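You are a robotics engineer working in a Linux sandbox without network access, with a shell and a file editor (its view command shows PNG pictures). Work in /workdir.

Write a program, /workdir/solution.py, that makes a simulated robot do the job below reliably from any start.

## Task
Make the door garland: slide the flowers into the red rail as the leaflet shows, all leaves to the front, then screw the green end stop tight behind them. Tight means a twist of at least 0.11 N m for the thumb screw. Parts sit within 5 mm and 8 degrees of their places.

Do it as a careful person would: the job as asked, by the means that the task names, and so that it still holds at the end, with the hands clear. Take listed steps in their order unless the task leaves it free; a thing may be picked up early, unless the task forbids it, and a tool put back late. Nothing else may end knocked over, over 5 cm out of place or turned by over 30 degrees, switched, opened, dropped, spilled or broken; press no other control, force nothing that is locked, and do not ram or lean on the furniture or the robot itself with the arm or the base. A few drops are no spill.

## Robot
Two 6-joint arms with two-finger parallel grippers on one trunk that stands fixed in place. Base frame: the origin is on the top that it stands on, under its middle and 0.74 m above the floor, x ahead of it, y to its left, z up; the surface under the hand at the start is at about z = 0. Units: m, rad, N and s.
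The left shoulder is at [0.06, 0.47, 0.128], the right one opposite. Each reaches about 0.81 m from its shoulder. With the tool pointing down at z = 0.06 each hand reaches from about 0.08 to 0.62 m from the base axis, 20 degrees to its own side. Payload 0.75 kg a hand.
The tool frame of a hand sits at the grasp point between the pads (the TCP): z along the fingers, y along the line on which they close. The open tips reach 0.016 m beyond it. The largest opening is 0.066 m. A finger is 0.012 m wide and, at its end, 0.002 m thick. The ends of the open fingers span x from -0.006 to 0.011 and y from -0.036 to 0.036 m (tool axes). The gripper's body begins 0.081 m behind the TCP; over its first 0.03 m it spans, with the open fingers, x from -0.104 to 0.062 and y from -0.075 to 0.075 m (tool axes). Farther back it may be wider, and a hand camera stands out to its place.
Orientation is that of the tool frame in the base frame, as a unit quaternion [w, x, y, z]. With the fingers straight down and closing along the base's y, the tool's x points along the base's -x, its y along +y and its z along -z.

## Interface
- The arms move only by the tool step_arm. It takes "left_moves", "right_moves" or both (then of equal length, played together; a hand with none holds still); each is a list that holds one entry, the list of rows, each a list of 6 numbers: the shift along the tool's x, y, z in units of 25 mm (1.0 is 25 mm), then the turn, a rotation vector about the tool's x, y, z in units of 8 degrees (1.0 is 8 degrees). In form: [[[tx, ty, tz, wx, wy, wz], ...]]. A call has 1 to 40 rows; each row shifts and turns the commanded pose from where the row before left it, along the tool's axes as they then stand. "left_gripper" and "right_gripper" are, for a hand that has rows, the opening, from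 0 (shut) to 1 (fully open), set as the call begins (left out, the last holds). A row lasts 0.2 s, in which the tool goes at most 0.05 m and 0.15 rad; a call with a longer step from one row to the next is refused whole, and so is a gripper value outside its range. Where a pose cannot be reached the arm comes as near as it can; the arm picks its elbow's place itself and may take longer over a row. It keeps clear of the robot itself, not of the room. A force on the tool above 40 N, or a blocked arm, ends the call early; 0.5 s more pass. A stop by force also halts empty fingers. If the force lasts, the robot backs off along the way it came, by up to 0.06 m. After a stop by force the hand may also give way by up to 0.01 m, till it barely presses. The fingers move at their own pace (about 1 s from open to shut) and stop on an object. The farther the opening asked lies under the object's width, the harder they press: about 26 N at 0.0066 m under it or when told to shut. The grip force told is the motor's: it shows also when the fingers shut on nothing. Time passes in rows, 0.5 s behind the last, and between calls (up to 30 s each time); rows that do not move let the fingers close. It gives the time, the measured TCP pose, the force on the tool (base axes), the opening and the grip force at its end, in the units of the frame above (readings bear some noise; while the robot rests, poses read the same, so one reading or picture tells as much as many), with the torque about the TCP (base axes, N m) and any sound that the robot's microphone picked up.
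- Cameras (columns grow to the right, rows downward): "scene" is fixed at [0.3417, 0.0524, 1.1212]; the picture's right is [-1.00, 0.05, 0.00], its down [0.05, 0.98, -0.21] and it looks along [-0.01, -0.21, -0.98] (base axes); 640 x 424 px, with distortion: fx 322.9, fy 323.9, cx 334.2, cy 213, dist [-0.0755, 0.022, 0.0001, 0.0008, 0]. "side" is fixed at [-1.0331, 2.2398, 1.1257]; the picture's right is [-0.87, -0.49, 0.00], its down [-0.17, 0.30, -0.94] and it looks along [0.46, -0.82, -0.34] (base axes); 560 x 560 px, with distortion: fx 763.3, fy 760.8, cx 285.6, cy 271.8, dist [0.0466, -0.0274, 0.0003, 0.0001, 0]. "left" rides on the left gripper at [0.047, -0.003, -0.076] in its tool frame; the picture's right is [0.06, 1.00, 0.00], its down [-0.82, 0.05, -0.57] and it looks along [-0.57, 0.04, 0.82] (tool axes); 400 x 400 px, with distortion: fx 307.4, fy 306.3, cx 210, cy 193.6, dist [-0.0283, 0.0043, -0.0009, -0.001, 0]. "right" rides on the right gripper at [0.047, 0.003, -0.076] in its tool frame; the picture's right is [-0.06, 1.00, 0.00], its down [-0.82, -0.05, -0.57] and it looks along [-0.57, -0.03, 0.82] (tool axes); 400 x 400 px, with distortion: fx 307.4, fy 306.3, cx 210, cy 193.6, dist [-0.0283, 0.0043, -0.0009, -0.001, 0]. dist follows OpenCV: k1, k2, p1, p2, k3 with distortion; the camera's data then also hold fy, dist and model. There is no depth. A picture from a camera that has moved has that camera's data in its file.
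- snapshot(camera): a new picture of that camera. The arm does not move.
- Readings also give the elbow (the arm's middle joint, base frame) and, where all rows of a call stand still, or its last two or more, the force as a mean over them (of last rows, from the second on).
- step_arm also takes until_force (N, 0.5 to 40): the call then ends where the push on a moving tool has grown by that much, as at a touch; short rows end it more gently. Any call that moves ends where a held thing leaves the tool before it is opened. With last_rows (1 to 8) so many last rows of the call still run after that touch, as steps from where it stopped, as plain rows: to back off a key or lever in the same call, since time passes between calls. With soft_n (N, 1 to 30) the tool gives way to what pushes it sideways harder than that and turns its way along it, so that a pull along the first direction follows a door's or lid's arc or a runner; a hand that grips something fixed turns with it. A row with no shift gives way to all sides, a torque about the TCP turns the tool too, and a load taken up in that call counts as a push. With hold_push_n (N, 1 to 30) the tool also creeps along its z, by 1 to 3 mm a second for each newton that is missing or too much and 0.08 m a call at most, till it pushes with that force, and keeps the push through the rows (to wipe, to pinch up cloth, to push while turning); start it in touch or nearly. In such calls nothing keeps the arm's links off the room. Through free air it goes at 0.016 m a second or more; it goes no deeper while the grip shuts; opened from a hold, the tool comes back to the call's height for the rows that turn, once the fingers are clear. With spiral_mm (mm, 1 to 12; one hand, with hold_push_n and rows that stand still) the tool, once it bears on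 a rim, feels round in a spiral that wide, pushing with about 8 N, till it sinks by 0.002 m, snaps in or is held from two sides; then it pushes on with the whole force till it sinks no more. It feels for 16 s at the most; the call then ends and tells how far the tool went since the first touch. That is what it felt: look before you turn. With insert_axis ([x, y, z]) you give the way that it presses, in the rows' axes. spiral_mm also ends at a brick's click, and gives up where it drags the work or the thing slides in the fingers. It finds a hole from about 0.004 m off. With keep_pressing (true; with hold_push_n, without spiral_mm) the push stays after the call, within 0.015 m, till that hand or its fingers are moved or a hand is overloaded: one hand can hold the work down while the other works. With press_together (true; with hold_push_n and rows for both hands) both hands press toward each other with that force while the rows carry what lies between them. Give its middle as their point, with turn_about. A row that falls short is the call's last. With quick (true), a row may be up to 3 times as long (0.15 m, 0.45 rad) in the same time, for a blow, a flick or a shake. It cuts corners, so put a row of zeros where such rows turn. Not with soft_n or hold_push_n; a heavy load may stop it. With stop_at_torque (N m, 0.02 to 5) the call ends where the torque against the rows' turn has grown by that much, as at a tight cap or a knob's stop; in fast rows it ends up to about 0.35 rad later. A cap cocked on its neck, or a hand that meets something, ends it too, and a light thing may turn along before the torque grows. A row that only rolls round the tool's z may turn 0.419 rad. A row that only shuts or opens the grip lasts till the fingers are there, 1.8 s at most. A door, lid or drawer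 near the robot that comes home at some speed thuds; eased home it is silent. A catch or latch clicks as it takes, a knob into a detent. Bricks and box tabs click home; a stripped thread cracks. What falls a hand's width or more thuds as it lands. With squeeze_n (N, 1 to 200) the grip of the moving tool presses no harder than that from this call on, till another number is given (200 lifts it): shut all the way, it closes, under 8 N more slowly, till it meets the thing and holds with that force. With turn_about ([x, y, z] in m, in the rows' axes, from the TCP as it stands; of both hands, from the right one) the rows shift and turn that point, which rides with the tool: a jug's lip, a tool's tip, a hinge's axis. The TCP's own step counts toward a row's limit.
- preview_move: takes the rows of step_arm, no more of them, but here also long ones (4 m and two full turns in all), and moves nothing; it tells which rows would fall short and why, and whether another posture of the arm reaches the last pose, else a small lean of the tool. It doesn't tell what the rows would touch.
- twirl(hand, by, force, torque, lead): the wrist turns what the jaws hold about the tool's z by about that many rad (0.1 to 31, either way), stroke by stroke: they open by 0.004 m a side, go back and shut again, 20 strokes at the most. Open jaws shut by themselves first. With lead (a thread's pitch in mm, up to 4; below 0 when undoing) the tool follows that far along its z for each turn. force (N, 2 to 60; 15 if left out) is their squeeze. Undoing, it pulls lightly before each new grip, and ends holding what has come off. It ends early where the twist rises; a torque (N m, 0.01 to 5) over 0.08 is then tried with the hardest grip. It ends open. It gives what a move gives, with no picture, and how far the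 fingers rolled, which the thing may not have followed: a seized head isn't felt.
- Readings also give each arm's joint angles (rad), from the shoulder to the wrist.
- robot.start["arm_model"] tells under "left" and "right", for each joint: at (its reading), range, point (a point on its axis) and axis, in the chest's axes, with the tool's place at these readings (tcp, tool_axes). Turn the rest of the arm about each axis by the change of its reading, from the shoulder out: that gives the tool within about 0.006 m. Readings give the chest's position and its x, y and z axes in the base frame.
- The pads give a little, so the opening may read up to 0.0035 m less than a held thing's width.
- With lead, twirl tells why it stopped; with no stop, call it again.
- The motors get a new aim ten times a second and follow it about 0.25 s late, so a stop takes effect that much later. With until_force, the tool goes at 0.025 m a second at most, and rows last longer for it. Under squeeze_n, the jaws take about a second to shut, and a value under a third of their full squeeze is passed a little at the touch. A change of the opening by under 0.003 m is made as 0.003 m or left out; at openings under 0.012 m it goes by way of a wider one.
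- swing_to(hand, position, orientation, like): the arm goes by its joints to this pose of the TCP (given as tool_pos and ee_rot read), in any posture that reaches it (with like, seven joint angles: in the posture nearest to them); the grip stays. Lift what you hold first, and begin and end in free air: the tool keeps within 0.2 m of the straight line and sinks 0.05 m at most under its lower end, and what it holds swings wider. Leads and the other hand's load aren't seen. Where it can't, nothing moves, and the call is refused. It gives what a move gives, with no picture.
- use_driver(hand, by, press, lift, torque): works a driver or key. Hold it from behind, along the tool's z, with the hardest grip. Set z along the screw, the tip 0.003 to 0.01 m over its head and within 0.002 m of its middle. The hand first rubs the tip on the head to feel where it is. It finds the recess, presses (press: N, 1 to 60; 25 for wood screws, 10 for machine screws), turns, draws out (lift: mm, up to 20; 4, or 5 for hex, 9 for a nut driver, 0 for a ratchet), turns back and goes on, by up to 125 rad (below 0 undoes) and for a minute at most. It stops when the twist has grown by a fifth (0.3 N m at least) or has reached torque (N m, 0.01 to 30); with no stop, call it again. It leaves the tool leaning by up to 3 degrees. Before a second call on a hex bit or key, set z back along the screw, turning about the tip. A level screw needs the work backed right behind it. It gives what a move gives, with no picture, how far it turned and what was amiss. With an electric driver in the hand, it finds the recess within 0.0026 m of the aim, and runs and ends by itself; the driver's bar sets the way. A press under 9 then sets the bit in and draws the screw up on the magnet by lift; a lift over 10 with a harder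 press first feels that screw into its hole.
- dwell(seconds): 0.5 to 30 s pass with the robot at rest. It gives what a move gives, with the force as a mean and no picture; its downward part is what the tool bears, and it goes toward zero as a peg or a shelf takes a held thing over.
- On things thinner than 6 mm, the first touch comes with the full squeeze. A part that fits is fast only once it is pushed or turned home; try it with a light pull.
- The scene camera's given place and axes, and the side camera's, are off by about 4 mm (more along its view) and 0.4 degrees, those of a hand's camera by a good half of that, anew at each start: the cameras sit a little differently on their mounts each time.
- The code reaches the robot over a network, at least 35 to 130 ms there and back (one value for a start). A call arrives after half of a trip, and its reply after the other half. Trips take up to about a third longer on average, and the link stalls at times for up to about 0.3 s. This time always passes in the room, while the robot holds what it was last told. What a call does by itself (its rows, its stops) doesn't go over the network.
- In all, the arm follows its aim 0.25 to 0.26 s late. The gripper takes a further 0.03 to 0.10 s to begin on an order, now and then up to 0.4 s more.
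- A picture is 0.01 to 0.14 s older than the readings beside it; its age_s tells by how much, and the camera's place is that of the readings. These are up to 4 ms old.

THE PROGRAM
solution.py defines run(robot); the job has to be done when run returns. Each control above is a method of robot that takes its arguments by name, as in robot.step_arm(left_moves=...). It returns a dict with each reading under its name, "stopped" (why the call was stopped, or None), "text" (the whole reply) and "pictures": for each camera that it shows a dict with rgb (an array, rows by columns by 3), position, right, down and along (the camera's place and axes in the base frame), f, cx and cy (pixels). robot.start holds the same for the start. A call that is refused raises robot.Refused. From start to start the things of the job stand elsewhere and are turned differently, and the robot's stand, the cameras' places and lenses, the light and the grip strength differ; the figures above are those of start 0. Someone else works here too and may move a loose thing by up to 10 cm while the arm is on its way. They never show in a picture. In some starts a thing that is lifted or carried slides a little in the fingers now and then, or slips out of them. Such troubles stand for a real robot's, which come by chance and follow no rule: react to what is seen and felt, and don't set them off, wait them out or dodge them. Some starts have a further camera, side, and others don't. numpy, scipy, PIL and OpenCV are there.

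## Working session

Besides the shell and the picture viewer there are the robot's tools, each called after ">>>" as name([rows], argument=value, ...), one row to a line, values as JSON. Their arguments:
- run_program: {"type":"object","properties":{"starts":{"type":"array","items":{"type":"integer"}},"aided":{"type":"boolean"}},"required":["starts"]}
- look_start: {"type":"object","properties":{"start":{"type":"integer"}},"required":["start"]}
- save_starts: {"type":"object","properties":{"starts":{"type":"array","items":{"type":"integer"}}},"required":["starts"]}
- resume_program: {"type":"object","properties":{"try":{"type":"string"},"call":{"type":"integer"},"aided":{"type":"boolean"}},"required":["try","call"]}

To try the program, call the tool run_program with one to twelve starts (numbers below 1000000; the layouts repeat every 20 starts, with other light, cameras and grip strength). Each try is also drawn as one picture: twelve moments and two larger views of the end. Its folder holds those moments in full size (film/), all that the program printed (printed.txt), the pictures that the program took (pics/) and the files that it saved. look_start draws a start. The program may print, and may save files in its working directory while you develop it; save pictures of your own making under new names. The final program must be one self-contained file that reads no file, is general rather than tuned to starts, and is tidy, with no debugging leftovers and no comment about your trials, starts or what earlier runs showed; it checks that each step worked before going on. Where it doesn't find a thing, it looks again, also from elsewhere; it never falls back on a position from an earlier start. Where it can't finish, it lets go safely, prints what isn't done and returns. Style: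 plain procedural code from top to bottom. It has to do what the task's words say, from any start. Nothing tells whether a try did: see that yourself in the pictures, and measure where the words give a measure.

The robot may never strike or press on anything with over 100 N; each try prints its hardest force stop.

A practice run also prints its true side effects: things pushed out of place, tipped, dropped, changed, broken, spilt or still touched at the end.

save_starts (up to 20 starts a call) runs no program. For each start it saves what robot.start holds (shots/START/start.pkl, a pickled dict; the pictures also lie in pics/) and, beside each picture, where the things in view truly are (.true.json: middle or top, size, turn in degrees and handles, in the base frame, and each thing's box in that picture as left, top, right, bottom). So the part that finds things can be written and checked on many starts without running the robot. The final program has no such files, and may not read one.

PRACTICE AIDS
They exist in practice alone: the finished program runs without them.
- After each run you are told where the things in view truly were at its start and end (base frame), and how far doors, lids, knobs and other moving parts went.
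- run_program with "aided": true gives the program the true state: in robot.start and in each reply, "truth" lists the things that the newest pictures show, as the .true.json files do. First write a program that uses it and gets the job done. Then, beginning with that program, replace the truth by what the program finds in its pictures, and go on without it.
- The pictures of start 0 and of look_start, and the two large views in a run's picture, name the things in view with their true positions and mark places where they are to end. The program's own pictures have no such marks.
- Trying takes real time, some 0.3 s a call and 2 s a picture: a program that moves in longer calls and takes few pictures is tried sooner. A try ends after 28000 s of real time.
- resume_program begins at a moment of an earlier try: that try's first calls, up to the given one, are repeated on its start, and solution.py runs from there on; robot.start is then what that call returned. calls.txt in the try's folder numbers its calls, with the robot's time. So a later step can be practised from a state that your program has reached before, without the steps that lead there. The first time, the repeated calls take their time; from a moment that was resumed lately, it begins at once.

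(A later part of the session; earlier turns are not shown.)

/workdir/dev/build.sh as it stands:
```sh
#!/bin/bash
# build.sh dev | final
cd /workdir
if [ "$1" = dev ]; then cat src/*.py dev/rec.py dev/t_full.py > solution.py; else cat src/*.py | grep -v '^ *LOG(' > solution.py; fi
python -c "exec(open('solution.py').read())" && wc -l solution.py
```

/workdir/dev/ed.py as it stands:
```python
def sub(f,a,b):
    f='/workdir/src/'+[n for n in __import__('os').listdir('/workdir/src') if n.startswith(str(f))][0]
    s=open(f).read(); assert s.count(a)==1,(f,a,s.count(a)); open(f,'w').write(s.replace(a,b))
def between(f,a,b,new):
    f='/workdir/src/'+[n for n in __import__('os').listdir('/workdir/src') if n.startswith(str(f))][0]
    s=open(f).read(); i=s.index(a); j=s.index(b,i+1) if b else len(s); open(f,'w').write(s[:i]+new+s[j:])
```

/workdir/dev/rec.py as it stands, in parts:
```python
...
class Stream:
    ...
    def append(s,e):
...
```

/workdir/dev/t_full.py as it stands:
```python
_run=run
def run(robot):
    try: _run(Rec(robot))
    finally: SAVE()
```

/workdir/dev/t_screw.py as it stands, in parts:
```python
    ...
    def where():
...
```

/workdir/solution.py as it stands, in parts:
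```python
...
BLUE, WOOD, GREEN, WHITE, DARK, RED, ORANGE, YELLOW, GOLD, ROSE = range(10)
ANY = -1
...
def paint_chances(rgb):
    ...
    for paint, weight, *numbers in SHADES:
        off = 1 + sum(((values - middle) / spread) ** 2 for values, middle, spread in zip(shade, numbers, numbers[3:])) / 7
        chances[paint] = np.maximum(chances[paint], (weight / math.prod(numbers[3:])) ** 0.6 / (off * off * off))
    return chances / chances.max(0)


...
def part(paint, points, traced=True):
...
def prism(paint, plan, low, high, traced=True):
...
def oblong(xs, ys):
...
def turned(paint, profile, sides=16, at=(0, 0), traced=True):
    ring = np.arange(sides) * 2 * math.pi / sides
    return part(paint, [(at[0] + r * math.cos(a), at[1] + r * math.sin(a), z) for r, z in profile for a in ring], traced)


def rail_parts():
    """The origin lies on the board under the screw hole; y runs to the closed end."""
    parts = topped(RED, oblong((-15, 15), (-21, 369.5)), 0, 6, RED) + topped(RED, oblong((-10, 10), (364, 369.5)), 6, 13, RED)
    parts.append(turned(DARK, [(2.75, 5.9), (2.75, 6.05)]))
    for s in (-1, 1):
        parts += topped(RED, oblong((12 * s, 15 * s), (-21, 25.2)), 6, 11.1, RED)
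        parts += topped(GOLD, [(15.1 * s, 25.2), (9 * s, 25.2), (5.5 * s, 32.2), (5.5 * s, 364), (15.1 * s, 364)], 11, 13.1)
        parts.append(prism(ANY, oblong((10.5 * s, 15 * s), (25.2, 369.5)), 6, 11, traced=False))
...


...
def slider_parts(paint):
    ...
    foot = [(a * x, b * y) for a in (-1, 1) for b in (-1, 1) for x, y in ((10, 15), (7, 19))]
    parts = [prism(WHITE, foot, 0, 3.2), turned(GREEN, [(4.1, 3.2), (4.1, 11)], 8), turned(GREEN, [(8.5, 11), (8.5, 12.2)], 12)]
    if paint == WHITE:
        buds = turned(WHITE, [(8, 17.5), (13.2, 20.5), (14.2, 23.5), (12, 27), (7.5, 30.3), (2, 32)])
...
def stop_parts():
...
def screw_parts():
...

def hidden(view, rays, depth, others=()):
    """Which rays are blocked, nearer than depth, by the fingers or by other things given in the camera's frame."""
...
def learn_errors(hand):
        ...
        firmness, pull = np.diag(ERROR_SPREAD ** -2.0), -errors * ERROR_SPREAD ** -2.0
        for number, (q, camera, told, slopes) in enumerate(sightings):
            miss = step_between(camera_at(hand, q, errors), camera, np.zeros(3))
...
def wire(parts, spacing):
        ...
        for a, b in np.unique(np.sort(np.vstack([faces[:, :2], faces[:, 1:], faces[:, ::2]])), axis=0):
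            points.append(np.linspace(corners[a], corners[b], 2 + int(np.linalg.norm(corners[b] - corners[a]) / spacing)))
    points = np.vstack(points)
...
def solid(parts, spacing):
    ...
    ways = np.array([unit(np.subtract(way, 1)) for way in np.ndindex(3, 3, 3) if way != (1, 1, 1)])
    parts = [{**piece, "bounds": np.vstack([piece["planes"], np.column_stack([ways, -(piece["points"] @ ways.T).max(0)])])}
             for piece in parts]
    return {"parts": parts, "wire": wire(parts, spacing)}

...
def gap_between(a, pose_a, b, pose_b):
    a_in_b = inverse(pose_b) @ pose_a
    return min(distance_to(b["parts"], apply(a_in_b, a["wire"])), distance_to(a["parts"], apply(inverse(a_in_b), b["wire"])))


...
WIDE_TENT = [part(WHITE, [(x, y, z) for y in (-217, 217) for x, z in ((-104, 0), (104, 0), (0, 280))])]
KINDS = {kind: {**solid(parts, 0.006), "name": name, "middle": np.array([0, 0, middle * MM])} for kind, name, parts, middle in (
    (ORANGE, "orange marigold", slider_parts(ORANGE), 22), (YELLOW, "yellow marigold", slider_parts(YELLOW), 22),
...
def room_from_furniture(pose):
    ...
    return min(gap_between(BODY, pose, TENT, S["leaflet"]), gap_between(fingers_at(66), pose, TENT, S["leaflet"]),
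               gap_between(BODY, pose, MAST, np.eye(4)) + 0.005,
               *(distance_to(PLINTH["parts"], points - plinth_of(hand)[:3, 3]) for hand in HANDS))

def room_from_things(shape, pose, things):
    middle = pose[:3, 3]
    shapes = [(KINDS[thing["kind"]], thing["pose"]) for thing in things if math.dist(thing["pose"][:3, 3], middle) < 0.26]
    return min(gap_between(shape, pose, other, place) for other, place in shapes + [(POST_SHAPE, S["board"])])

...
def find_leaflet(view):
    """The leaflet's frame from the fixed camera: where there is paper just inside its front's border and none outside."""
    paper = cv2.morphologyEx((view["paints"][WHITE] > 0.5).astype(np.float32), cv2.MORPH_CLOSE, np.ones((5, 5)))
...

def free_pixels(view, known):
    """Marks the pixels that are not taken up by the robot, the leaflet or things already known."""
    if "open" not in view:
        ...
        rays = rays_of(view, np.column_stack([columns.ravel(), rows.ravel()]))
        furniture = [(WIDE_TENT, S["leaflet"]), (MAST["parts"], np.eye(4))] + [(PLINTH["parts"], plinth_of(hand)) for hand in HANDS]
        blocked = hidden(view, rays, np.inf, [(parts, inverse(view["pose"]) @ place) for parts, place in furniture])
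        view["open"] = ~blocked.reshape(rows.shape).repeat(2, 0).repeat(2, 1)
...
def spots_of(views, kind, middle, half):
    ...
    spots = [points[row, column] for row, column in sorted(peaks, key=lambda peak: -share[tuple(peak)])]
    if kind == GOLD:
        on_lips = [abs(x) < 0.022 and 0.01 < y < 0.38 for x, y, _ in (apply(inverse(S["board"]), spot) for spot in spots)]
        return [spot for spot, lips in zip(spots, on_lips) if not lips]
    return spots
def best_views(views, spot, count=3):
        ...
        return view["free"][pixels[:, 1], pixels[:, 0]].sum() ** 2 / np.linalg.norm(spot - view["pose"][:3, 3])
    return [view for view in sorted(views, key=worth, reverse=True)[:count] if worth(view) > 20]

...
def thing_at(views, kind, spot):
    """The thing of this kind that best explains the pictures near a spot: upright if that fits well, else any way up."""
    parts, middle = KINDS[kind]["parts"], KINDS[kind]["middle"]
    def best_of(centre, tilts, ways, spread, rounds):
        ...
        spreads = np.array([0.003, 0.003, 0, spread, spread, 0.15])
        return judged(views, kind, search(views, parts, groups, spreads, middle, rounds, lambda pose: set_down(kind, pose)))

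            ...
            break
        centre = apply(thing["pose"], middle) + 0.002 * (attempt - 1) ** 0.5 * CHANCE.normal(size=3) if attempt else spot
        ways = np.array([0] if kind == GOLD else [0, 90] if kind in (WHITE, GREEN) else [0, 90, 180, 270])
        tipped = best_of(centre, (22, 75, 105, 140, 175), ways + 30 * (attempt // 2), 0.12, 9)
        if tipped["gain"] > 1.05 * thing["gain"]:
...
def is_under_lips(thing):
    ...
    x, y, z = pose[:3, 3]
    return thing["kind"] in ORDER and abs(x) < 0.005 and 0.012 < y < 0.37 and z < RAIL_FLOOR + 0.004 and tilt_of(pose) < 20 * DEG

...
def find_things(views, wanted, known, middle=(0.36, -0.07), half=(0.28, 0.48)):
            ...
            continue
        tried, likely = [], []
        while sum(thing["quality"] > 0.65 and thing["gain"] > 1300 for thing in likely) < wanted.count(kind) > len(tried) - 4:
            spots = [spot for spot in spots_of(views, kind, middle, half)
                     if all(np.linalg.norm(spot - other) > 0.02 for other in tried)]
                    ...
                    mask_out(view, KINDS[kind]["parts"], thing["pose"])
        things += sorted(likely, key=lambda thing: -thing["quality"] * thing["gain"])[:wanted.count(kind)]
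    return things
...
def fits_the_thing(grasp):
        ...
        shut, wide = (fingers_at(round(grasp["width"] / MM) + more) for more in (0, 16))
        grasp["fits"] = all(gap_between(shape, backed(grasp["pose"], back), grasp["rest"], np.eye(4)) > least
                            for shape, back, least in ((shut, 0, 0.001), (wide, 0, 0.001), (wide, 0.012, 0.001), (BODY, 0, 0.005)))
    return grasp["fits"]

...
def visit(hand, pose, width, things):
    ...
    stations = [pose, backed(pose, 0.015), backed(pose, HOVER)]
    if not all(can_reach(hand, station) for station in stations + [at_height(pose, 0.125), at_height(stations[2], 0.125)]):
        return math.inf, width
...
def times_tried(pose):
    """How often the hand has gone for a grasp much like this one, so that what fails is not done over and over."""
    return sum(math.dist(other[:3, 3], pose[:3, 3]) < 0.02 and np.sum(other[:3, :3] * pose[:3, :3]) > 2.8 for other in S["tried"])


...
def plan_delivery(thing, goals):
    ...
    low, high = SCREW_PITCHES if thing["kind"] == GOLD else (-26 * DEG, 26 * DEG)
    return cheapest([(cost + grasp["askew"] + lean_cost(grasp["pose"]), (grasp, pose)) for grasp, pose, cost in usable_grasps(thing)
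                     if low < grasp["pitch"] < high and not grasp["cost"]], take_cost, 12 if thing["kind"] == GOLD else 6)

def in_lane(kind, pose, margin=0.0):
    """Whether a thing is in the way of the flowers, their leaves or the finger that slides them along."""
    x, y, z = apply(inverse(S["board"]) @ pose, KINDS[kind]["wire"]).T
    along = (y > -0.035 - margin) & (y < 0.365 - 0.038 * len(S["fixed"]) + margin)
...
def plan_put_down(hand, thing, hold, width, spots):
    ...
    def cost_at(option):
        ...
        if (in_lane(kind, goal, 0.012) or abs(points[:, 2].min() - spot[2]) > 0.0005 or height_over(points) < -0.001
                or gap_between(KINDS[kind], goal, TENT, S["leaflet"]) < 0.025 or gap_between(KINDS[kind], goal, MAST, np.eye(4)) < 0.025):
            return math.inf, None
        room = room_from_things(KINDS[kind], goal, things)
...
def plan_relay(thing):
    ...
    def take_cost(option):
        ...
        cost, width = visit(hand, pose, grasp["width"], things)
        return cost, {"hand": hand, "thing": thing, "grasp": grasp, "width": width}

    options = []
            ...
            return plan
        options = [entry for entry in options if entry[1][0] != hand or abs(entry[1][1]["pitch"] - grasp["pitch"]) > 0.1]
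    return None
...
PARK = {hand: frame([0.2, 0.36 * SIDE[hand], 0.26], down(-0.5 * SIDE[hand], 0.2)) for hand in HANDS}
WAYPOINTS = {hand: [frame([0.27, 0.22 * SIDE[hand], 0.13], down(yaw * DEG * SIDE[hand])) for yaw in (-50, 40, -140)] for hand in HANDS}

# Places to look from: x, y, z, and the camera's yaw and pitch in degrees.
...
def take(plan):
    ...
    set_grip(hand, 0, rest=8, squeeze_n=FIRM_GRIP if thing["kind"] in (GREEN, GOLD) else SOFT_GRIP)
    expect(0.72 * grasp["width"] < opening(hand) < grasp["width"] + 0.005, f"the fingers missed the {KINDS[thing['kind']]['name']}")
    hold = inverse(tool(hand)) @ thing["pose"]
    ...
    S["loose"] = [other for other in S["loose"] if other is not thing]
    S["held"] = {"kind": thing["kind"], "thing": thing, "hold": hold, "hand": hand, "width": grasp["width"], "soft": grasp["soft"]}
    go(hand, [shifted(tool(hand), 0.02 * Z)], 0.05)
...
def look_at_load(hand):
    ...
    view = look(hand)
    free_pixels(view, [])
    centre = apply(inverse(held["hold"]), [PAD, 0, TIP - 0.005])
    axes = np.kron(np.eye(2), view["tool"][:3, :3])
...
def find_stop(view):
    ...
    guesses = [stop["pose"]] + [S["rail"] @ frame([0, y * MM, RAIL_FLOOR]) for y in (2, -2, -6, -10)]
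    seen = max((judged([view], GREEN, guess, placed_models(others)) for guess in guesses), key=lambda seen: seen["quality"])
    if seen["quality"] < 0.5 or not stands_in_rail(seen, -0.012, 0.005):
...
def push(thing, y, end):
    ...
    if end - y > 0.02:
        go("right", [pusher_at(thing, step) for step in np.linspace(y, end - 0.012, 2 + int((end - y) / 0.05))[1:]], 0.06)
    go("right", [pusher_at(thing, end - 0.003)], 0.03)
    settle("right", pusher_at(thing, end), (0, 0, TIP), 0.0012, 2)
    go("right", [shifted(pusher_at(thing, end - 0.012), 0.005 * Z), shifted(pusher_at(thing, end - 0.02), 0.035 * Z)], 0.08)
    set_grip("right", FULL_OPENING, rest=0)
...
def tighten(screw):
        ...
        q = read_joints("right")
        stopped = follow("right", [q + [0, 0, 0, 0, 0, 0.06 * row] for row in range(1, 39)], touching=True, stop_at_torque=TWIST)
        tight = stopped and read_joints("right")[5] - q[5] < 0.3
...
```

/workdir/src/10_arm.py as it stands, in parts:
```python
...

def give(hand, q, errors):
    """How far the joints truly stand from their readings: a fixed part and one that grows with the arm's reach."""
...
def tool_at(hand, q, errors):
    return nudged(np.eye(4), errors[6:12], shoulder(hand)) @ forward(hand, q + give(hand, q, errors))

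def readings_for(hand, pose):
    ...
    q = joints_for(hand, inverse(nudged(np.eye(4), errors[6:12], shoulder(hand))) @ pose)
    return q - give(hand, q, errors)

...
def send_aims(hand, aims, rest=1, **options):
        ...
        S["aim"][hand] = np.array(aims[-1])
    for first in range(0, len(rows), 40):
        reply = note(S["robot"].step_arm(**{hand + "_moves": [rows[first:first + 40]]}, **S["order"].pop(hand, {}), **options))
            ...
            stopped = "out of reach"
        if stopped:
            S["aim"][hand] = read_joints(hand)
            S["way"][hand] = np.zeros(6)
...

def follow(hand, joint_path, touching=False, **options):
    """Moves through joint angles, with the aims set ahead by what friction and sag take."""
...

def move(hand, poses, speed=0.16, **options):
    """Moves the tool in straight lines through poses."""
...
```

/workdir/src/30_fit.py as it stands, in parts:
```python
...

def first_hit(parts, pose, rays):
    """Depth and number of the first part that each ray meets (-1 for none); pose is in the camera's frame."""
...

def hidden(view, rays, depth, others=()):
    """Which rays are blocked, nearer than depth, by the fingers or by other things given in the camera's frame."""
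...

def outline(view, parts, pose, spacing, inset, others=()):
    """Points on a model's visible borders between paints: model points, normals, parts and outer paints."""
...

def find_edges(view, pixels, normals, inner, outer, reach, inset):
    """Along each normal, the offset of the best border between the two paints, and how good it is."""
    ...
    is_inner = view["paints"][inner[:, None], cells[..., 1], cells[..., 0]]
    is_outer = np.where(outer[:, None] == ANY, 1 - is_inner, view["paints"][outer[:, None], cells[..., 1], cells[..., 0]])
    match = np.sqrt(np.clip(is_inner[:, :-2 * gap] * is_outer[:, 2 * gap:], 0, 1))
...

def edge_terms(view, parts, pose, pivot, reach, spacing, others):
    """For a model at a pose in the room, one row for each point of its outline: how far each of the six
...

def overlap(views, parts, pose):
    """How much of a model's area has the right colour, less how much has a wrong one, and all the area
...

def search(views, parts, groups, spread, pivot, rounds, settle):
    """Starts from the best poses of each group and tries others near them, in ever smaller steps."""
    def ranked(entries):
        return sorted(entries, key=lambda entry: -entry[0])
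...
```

```bash
cd /workdir && cat > /tmp/e.py <<'EOF'
import re
exec(open('dev/ed.py').read())
def rename(f,start,end,a,b):
    import os
    p='/workdir/src/'+[n for n in os.listdir('/workdir/src') if n.startswith(str(f))][0]; s=open(p).read(); i=s.index(start); j=s.index(end,i+1) if end else len(s)
    body=s[i:j]; pieces=re.split(r'(""".*?""")',body,flags=re.S)
    body=''.join(x if x.startswith('"""') else re.sub(r'(?<![\w"])'+a+r'\b',b,x) for x in pieces); open(p,'w').write(s[:i]+body+s[j:])
rename(10,'def follow(','def move(','run','stretch')
rename(30,'def first_hit(','def hidden(','part','piece')
rename(30,'def outline(','def find_edges(','part','piece')
rename(30,'def find_edges(','def edge_terms(','match','suits')
rename(30,'def overlap(','def search(','judged','shown')
rename(30,'def search(',None,'settle','laid')
sub(30,'''    """Starts from the best poses of each group and tries others near them, in ever smaller steps."""''','''    """Starts from the best poses of each group and tries others near them, in ever smaller steps.
    laid brings a pose to rest on the ground."""''')
sub(10,'def give(hand, q, errors):','def give(q, errors):'); sub(10,'q + give(hand, q, errors)','q + give(q, errors)'); sub(10,'q - give(hand, q, errors)','q - give(q, errors)')
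sub(40,'for number, (q, camera, told, slopes) in enumerate(sightings):','for q, camera, told, slopes in sightings:')
between(10,'    for first in range(0, len(rows), 40):','        if stopped:\n            S["aim"]','''    robot = S["robot"]
    for first in range(0, len(rows), 40):
        moves = {hand + "_moves": [rows[first:first + 40]]}
        reply = note(robot.step_arm(**moves, **S["order"].pop(hand, {}), **options))
        stopped = reply["stopped"]
        if not stopped and "out of reach" in reply["text"]:
            stopped = "out of reach"
            with contextlib.suppress(robot.Refused):  # a swing to where the tool is brings the command back to it
                note(robot.swing_to(hand=hand, position=reply[hand + "_tool_pos"], orientation=reply[hand + "_ee_rot"]))
''')
sub(20,'''        off = 1 + sum(((values - middle) / spread) ** 2 for values, middle, spread in zip(shade, numbers, numbers[3:])) / 7
        chances[paint] = np.maximum(chances[paint], (weight / math.prod(numbers[3:])) ** 0.6 / (off * off * off))''','''        middles, spreads = numbers[:3], numbers[3:]
        off = 1 + sum(((values - middle) / spread) ** 2 for values, middle, spread in zip(shade, middles, spreads)) / 7
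        chances[paint] = np.maximum(chances[paint], (weight / math.prod(spreads)) ** 0.6 / (off * off * off))''')
sub(25,'''    return part(paint, [(at[0] + r * math.cos(a), at[1] + r * math.sin(a), z) for r, z in profile for a in ring], traced)''','''    points = [(at[0] + r * math.cos(a), at[1] + r * math.sin(a), z) for r, z in profile for a in ring]
    return part(paint, points, traced)''')
sub(25,'''    parts = topped(RED, oblong((-15, 15), (-21, 369.5)), 0, 6, RED) + topped(RED, oblong((-10, 10), (364, 369.5)), 6, 13, RED)''','''    parts = topped(RED, oblong((-15, 15), (-21, 369.5)), 0, 6, RED)
    parts += topped(RED, oblong((-10, 10), (364, 369.5)), 6, 13, RED)''')
sub(25,'''        parts += topped(GOLD, [(15.1 * s, 25.2), (9 * s, 25.2), (5.5 * s, 32.2), (5.5 * s, 364), (15.1 * s, 364)], 11, 13.1)''','''        lip = [(15.1 * s, 25.2), (9 * s, 25.2), (5.5 * s, 32.2), (5.5 * s, 364), (15.1 * s, 364)]
        parts += topped(GOLD, lip, 11, 13.1)''')
sub(25,'''    parts = [prism(WHITE, foot, 0, 3.2), turned(GREEN, [(4.1, 3.2), (4.1, 11)], 8), turned(GREEN, [(8.5, 11), (8.5, 12.2)], 12)]''','''    parts = [prism(WHITE, foot, 0, 3.2), turned(GREEN, [(4.1, 3.2), (4.1, 11)], 8),
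             turned(GREEN, [(8.5, 11), (8.5, 12.2)], 12)]''')
sub(30,'''    is_outer = np.where(outer[:, None] == ANY, 1 - is_inner, view["paints"][outer[:, None], cells[..., 1], cells[..., 0]])''','''    is_outer = view["paints"][outer[:, None], cells[..., 1], cells[..., 0]]
    is_outer = np.where(outer[:, None] == ANY, 1 - is_inner, is_outer)''')
sub(45,'''            points.append(np.linspace(corners[a], corners[b], 2 + int(np.linalg.norm(corners[b] - corners[a]) / spacing)))''','''            points.append(np.linspace(corners[a], corners[b], 2 + int(math.dist(corners[a], corners[b]) / spacing)))''')
sub(45,'''    parts = [{**piece, "bounds": np.vstack([piece["planes"], np.column_stack([ways, -(piece["points"] @ ways.T).max(0)])])}
             for piece in parts]
''','''    touching = [np.column_stack([ways, -(piece["points"] @ ways.T).max(0)]) for piece in parts]
    parts = [{**piece, "bounds": np.vstack([piece["planes"], planes])} for piece, planes in zip(parts, touching)]
''')
sub(45,'''    return min(distance_to(b["parts"], apply(a_in_b, a["wire"])), distance_to(a["parts"], apply(inverse(a_in_b), b["wire"])))''','''    return min(distance_to(b["parts"], apply(a_in_b, a["wire"])),
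               distance_to(a["parts"], apply(inverse(a_in_b), b["wire"])))''')
between(45,'KINDS = {','BODY = ','''KINDS = {kind: {**solid(parts, 0.006), "name": name, "middle": middle * MM * Z} for kind, name, parts, middle in (
    (ORANGE, "orange marigold", slider_parts(ORANGE), 22),
    (YELLOW, "yellow marigold", slider_parts(YELLOW), 22),
    (ROSE, "rose", slider_parts(ROSE), 23),
    (GOLD, "thumb screw", screw_parts(), 35),
    (GREEN, "end stop", stop_parts(), 10),
    (WHITE, "jasmine", slider_parts(WHITE), 19))}  # each kind of thing goes by its main paint
''')
sub(45,'''    middle = pose[:3, 3]
    shapes = [(KINDS[thing["kind"]], thing["pose"]) for thing in things if math.dist(thing["pose"][:3, 3], middle) < 0.26]
    return min(gap_between(shape, pose, other, place) for other, place in shapes + [(POST_SHAPE, S["board"])])''','''    near = [thing for thing in things if math.dist(thing["pose"][:3, 3], pose[:3, 3]) < 0.26]
    shapes = [(KINDS[thing["kind"]], thing["pose"]) for thing in near] + [(POST_SHAPE, S["board"])]
    return min(gap_between(shape, pose, other, place) for other, place in shapes)''')
sub(50,"where there is paper just inside its front's border and none outside.","there is paper just inside its front's border and none outside.")
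sub(50,'''        furniture = [(WIDE_TENT, S["leaflet"]), (MAST["parts"], np.eye(4))] + [(PLINTH["parts"], plinth_of(hand)) for hand in HANDS]''','''        furniture = [(WIDE_TENT, S["leaflet"]), (MAST["parts"], np.eye(4))]
        furniture += [(PLINTH["parts"], plinth_of(hand)) for hand in HANDS]''')
sub(50,'''    if kind == GOLD:
        on_lips = [abs(x) < 0.022 and 0.01 < y < 0.38 for x, y, _ in (apply(inverse(S["board"]), spot) for spot in spots)]
        return [spot for spot, lips in zip(spots, on_lips) if not lips]''','''    if kind == GOLD:  # the rail's lips are of the same brass
        places = [apply(inverse(S["board"]), spot) for spot in spots]
        return [spot for spot, (x, y, _) in zip(spots, places) if not (abs(x) < 0.022 and 0.01 < y < 0.38)]''')
sub(50,"The thing of this kind that best explains the pictures near a spot: upright if that fits well, else any way up.","The thing of this kind that best explains the pictures near a spot: upright if that fits, else any way up.")
sub(50,'''        return judged(views, kind, search(views, parts, groups, spreads, middle, rounds, lambda pose: set_down(kind, pose)))''','''        best = search(views, parts, groups, spreads, middle, rounds, lambda pose: set_down(kind, pose))
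        return judged(views, kind, best)''')
sub(50,'''        centre = apply(thing["pose"], middle) + 0.002 * (attempt - 1) ** 0.5 * CHANCE.normal(size=3) if attempt else spot
''','''        if attempt:
            spot = apply(thing["pose"], middle) + 0.002 * math.sqrt(attempt - 1) * CHANCE.normal(size=3)
''')
sub(50,'tipped = best_of(centre,','tipped = best_of(spot,')
sub(50,'''    return thing["kind"] in ORDER and abs(x) < 0.005 and 0.012 < y < 0.37 and z < RAIL_FLOOR + 0.004 and tilt_of(pose) < 20 * DEG''','''    in_channel = abs(x) < 0.005 and 0.012 < y < 0.37 and z < RAIL_FLOOR + 0.004
    return thing["kind"] in ORDER and in_channel and tilt_of(pose) < 20 * DEG''')
sub(50,'''        tried, likely = [], []
        while sum(thing["quality"] > 0.65 and thing["gain"] > 1300 for thing in likely) < wanted.count(kind) > len(tried) - 4:
            spots''','''        count, tried, likely = wanted.count(kind), [], []
        for _ in range(count + 4):
            if sum(thing["quality"] > 0.65 and thing["gain"] > 1300 for thing in likely) >= count:
                break
            spots''')
sub(50,'[:wanted.count(kind)]','[:count]')
between(60,'        grasp["fits"] = all(','    return grasp["fits"]','''        cases = (shut, 0, 0.001), (wide, 0, 0.001), (wide, 0.012, 0.001), (BODY, 0, 0.005)
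        grasp["fits"] = all(gap_between(shape, backed(grasp["pose"], back), grasp["rest"], np.eye(4)) > least
                            for shape, back, least in cases)
''')
sub(60,'''    if not all(can_reach(hand, station) for station in stations + [at_height(pose, 0.125), at_height(stations[2], 0.125)]):''','''    above = [at_height(pose, 0.125), at_height(stations[2], 0.125)]
    if not all(can_reach(hand, station) for station in stations + above):''')
sub(60,'''> 2.8 for other in S["tried"])''','''> 2.8
               for other in S["tried"])''')
between(60,'    return cheapest([(cost + grasp["askew"]','\n\ndef in_lane','''    options = [(cost + grasp["askew"] + lean_cost(grasp["pose"]), (grasp, pose))
               for grasp, pose, cost in usable_grasps(thing) if low < grasp["pitch"] < high and not grasp["cost"]]
    return cheapest(options, take_cost, 12 if thing["kind"] == GOLD else 6)
''')
sub(60,'''                or gap_between(KINDS[kind], goal, TENT, S["leaflet"]) < 0.025 or gap''','''                or gap_between(KINDS[kind], goal, TENT, S["leaflet"]) < 0.025
                or gap''')
sub(60,'''        options = [entry for entry in options if entry[1][0] != hand or abs(entry[1][1]["pitch"] - grasp["pitch"]) > 0.1]''','''        options = [(cost, (side, other, pose)) for cost, (side, other, pose) in options
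                   if side != hand or abs(other["pitch"] - grasp["pitch"]) > 0.1]''')
sub(70,''' for yaw in (-50, 40, -140)] for hand in HANDS}''',''' for yaw in (-50, 40, -140)]
             for hand in HANDS}''')
sub(70,''' + 0.005, f"the fingers missed''',''' + 0.005,
           f"the fingers missed''')
sub(70,'''"hand": hand, "width": grasp["width"], "soft"''','''"hand": hand,
                 "width": grasp["width"], "soft"''')
sub(80,'''    seen = max((judged([view], GREEN, guess, placed_models(others)) for guess in guesses), key=lambda seen: seen["quality"])''','''    fits = [judged([view], GREEN, guess, placed_models(others)) for guess in guesses]
    seen = max(fits, key=lambda thing: thing["quality"])''')
sub(80,'''        go("right", [pusher_at(thing, step) for step in np.linspace(y, end - 0.012, 2 + int((end - y) / 0.05))[1:]], 0.06)''','''        steps = np.linspace(y, end - 0.012, 2 + int((end - y) / 0.05))[1:]
        go("right", [pusher_at(thing, step) for step in steps], 0.06)''')
sub(80,'''    go("right", [shifted(pusher_at(thing, end - 0.012), 0.005 * Z), shifted(pusher_at(thing, end - 0.02), 0.035 * Z)], 0.08)''','''    go("right", [shifted(pusher_at(thing, end - back), up * Z) for back, up in ((0.012, 0.005), (0.02, 0.035))], 0.08)''')
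sub(80,'''        stopped = follow("right", [q + [0, 0, 0, 0, 0, 0.06 * row] for row in range(1, 39)], touching=True, stop_at_torque=TWIST)''','''        stroke = [q + [0, 0, 0, 0, 0, 0.06 * row] for row in range(1, 39)]
        stopped = follow("right", stroke, touching=True, stop_at_torque=TWIST)''')
EOF
python /tmp/e.py; dev/build.sh final; awk 'length>120' solution.py; diff <(cat bak/017/10_arm.py bak/017/30_fit.py) <(cat src/10_arm.py src/30_fit.py) | grep '^>' | cut -c1-140; python dev/p5.py 3 2
```

```text
1958 solution.py
> def give(q, errors):
>     return nudged(np.eye(4), errors[6:12], shoulder(hand)) @ forward(hand, q + give(q, errors))
>     return q - give(q, errors)
>     robot = S["robot"]
>         moves = {hand + "_moves": [rows[first:first + 40]]}
>         reply = note(robot.step_arm(**moves, **S["order"].pop(hand, {}), **options))
>             with contextlib.suppress(robot.Refused):  # a swing to where the tool is brings the command back to it
>                 note(robot.swing_to(hand=hand, position=reply[hand + "_tool_pos"], orientation=reply[hand + "_ee_rot"]))
>     way, stretch, aim, aims = old_way.copy(), np.zeros(6), S["aim"][hand].copy(), []
>         stretch = np.where(new_way == way, stretch, 0) + np.where(moves, np.abs(q - at), 0)
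>         reversed_ = (way * old_way < 0) & (stretch > 0.004) & (stretch < 0.25)
>         slid = (stretch > 0.0015) & (short < 0.8 * stretch)
>     for number, piece in enumerate(parts):
>         to_middle = piece["middle"] - eye
>         near = np.flatnonzero(to_middle @ to_middle - (ways @ to_middle) ** 2 / lengths < piece["radius"] ** 2)
>         slope = piece["planes"][:, :3] @ ways[near].T
>         meet = -(piece["planes"][:, :3] @ eye + piece["planes"][:, 3]).astype(np.float32)[:, None] / slope
>     for number, piece in enumerate(parts):
>         if not piece["traced"]:
>         corners = piece["points"]
>     paint = np.array([piece["paint"] for piece in parts] + [ANY])
>     is_outer = view["paints"][outer[:, None], cells[..., 1], cells[..., 0]]
>     is_outer = np.where(outer[:, None] == ANY, 1 - is_inner, is_outer)
>     suits = np.sqrt(np.clip(is_inner[:, :-2 * gap] * is_outer[:, 2 * gap:], 0, 1))
>     merit = peak * suits * change / (change + 6)
>         shown = (paints != ANY) & view["free"][window]
>         chances = view["paints"][(slice(None),) + window][(paints[shown], *np.nonzero(shown))]
>         right, wrong = chances.sum(), ((1 - chances) * (0.2 + 0.8 * view["plain"][window][shown])).sum()
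> def search(views, parts, groups, spread, pivot, rounds, laid):
>     """Starts from the best poses of each group and tries others near them, in ever smaller steps.
>     laid brings a pose to rest on the ground."""
>                 trial = laid(nudged(pose, CHANCE.normal(size=6) * spread * 0.8 ** number, pivot))
0 of 18
```

```bash
cd /workdir && cat > /tmp/e.py <<'EOF'
exec(open('dev/ed.py').read())
sub(50,'''def free_pixels(view, known):
    """Marks the pixels that are not taken up by the robot, the leaflet or things already known."""''','''def free_pixels(view, known, depth=math.inf):
    """Marks the pixels that are not taken up by things already known or, up to a depth, by the robot or the leaflet."""''')
sub(50,'hidden(view, rays, np.inf,','hidden(view, rays, depth,')
sub(70,'    free_pixels(view, [])\n','    free_pixels(view, [], 0.14)\n')
EOF
python /tmp/e.py; dev/build.sh dev; mkdir -p bak/018 && cp src/*.py bak/018/
```

```text
2007 solution.py
```

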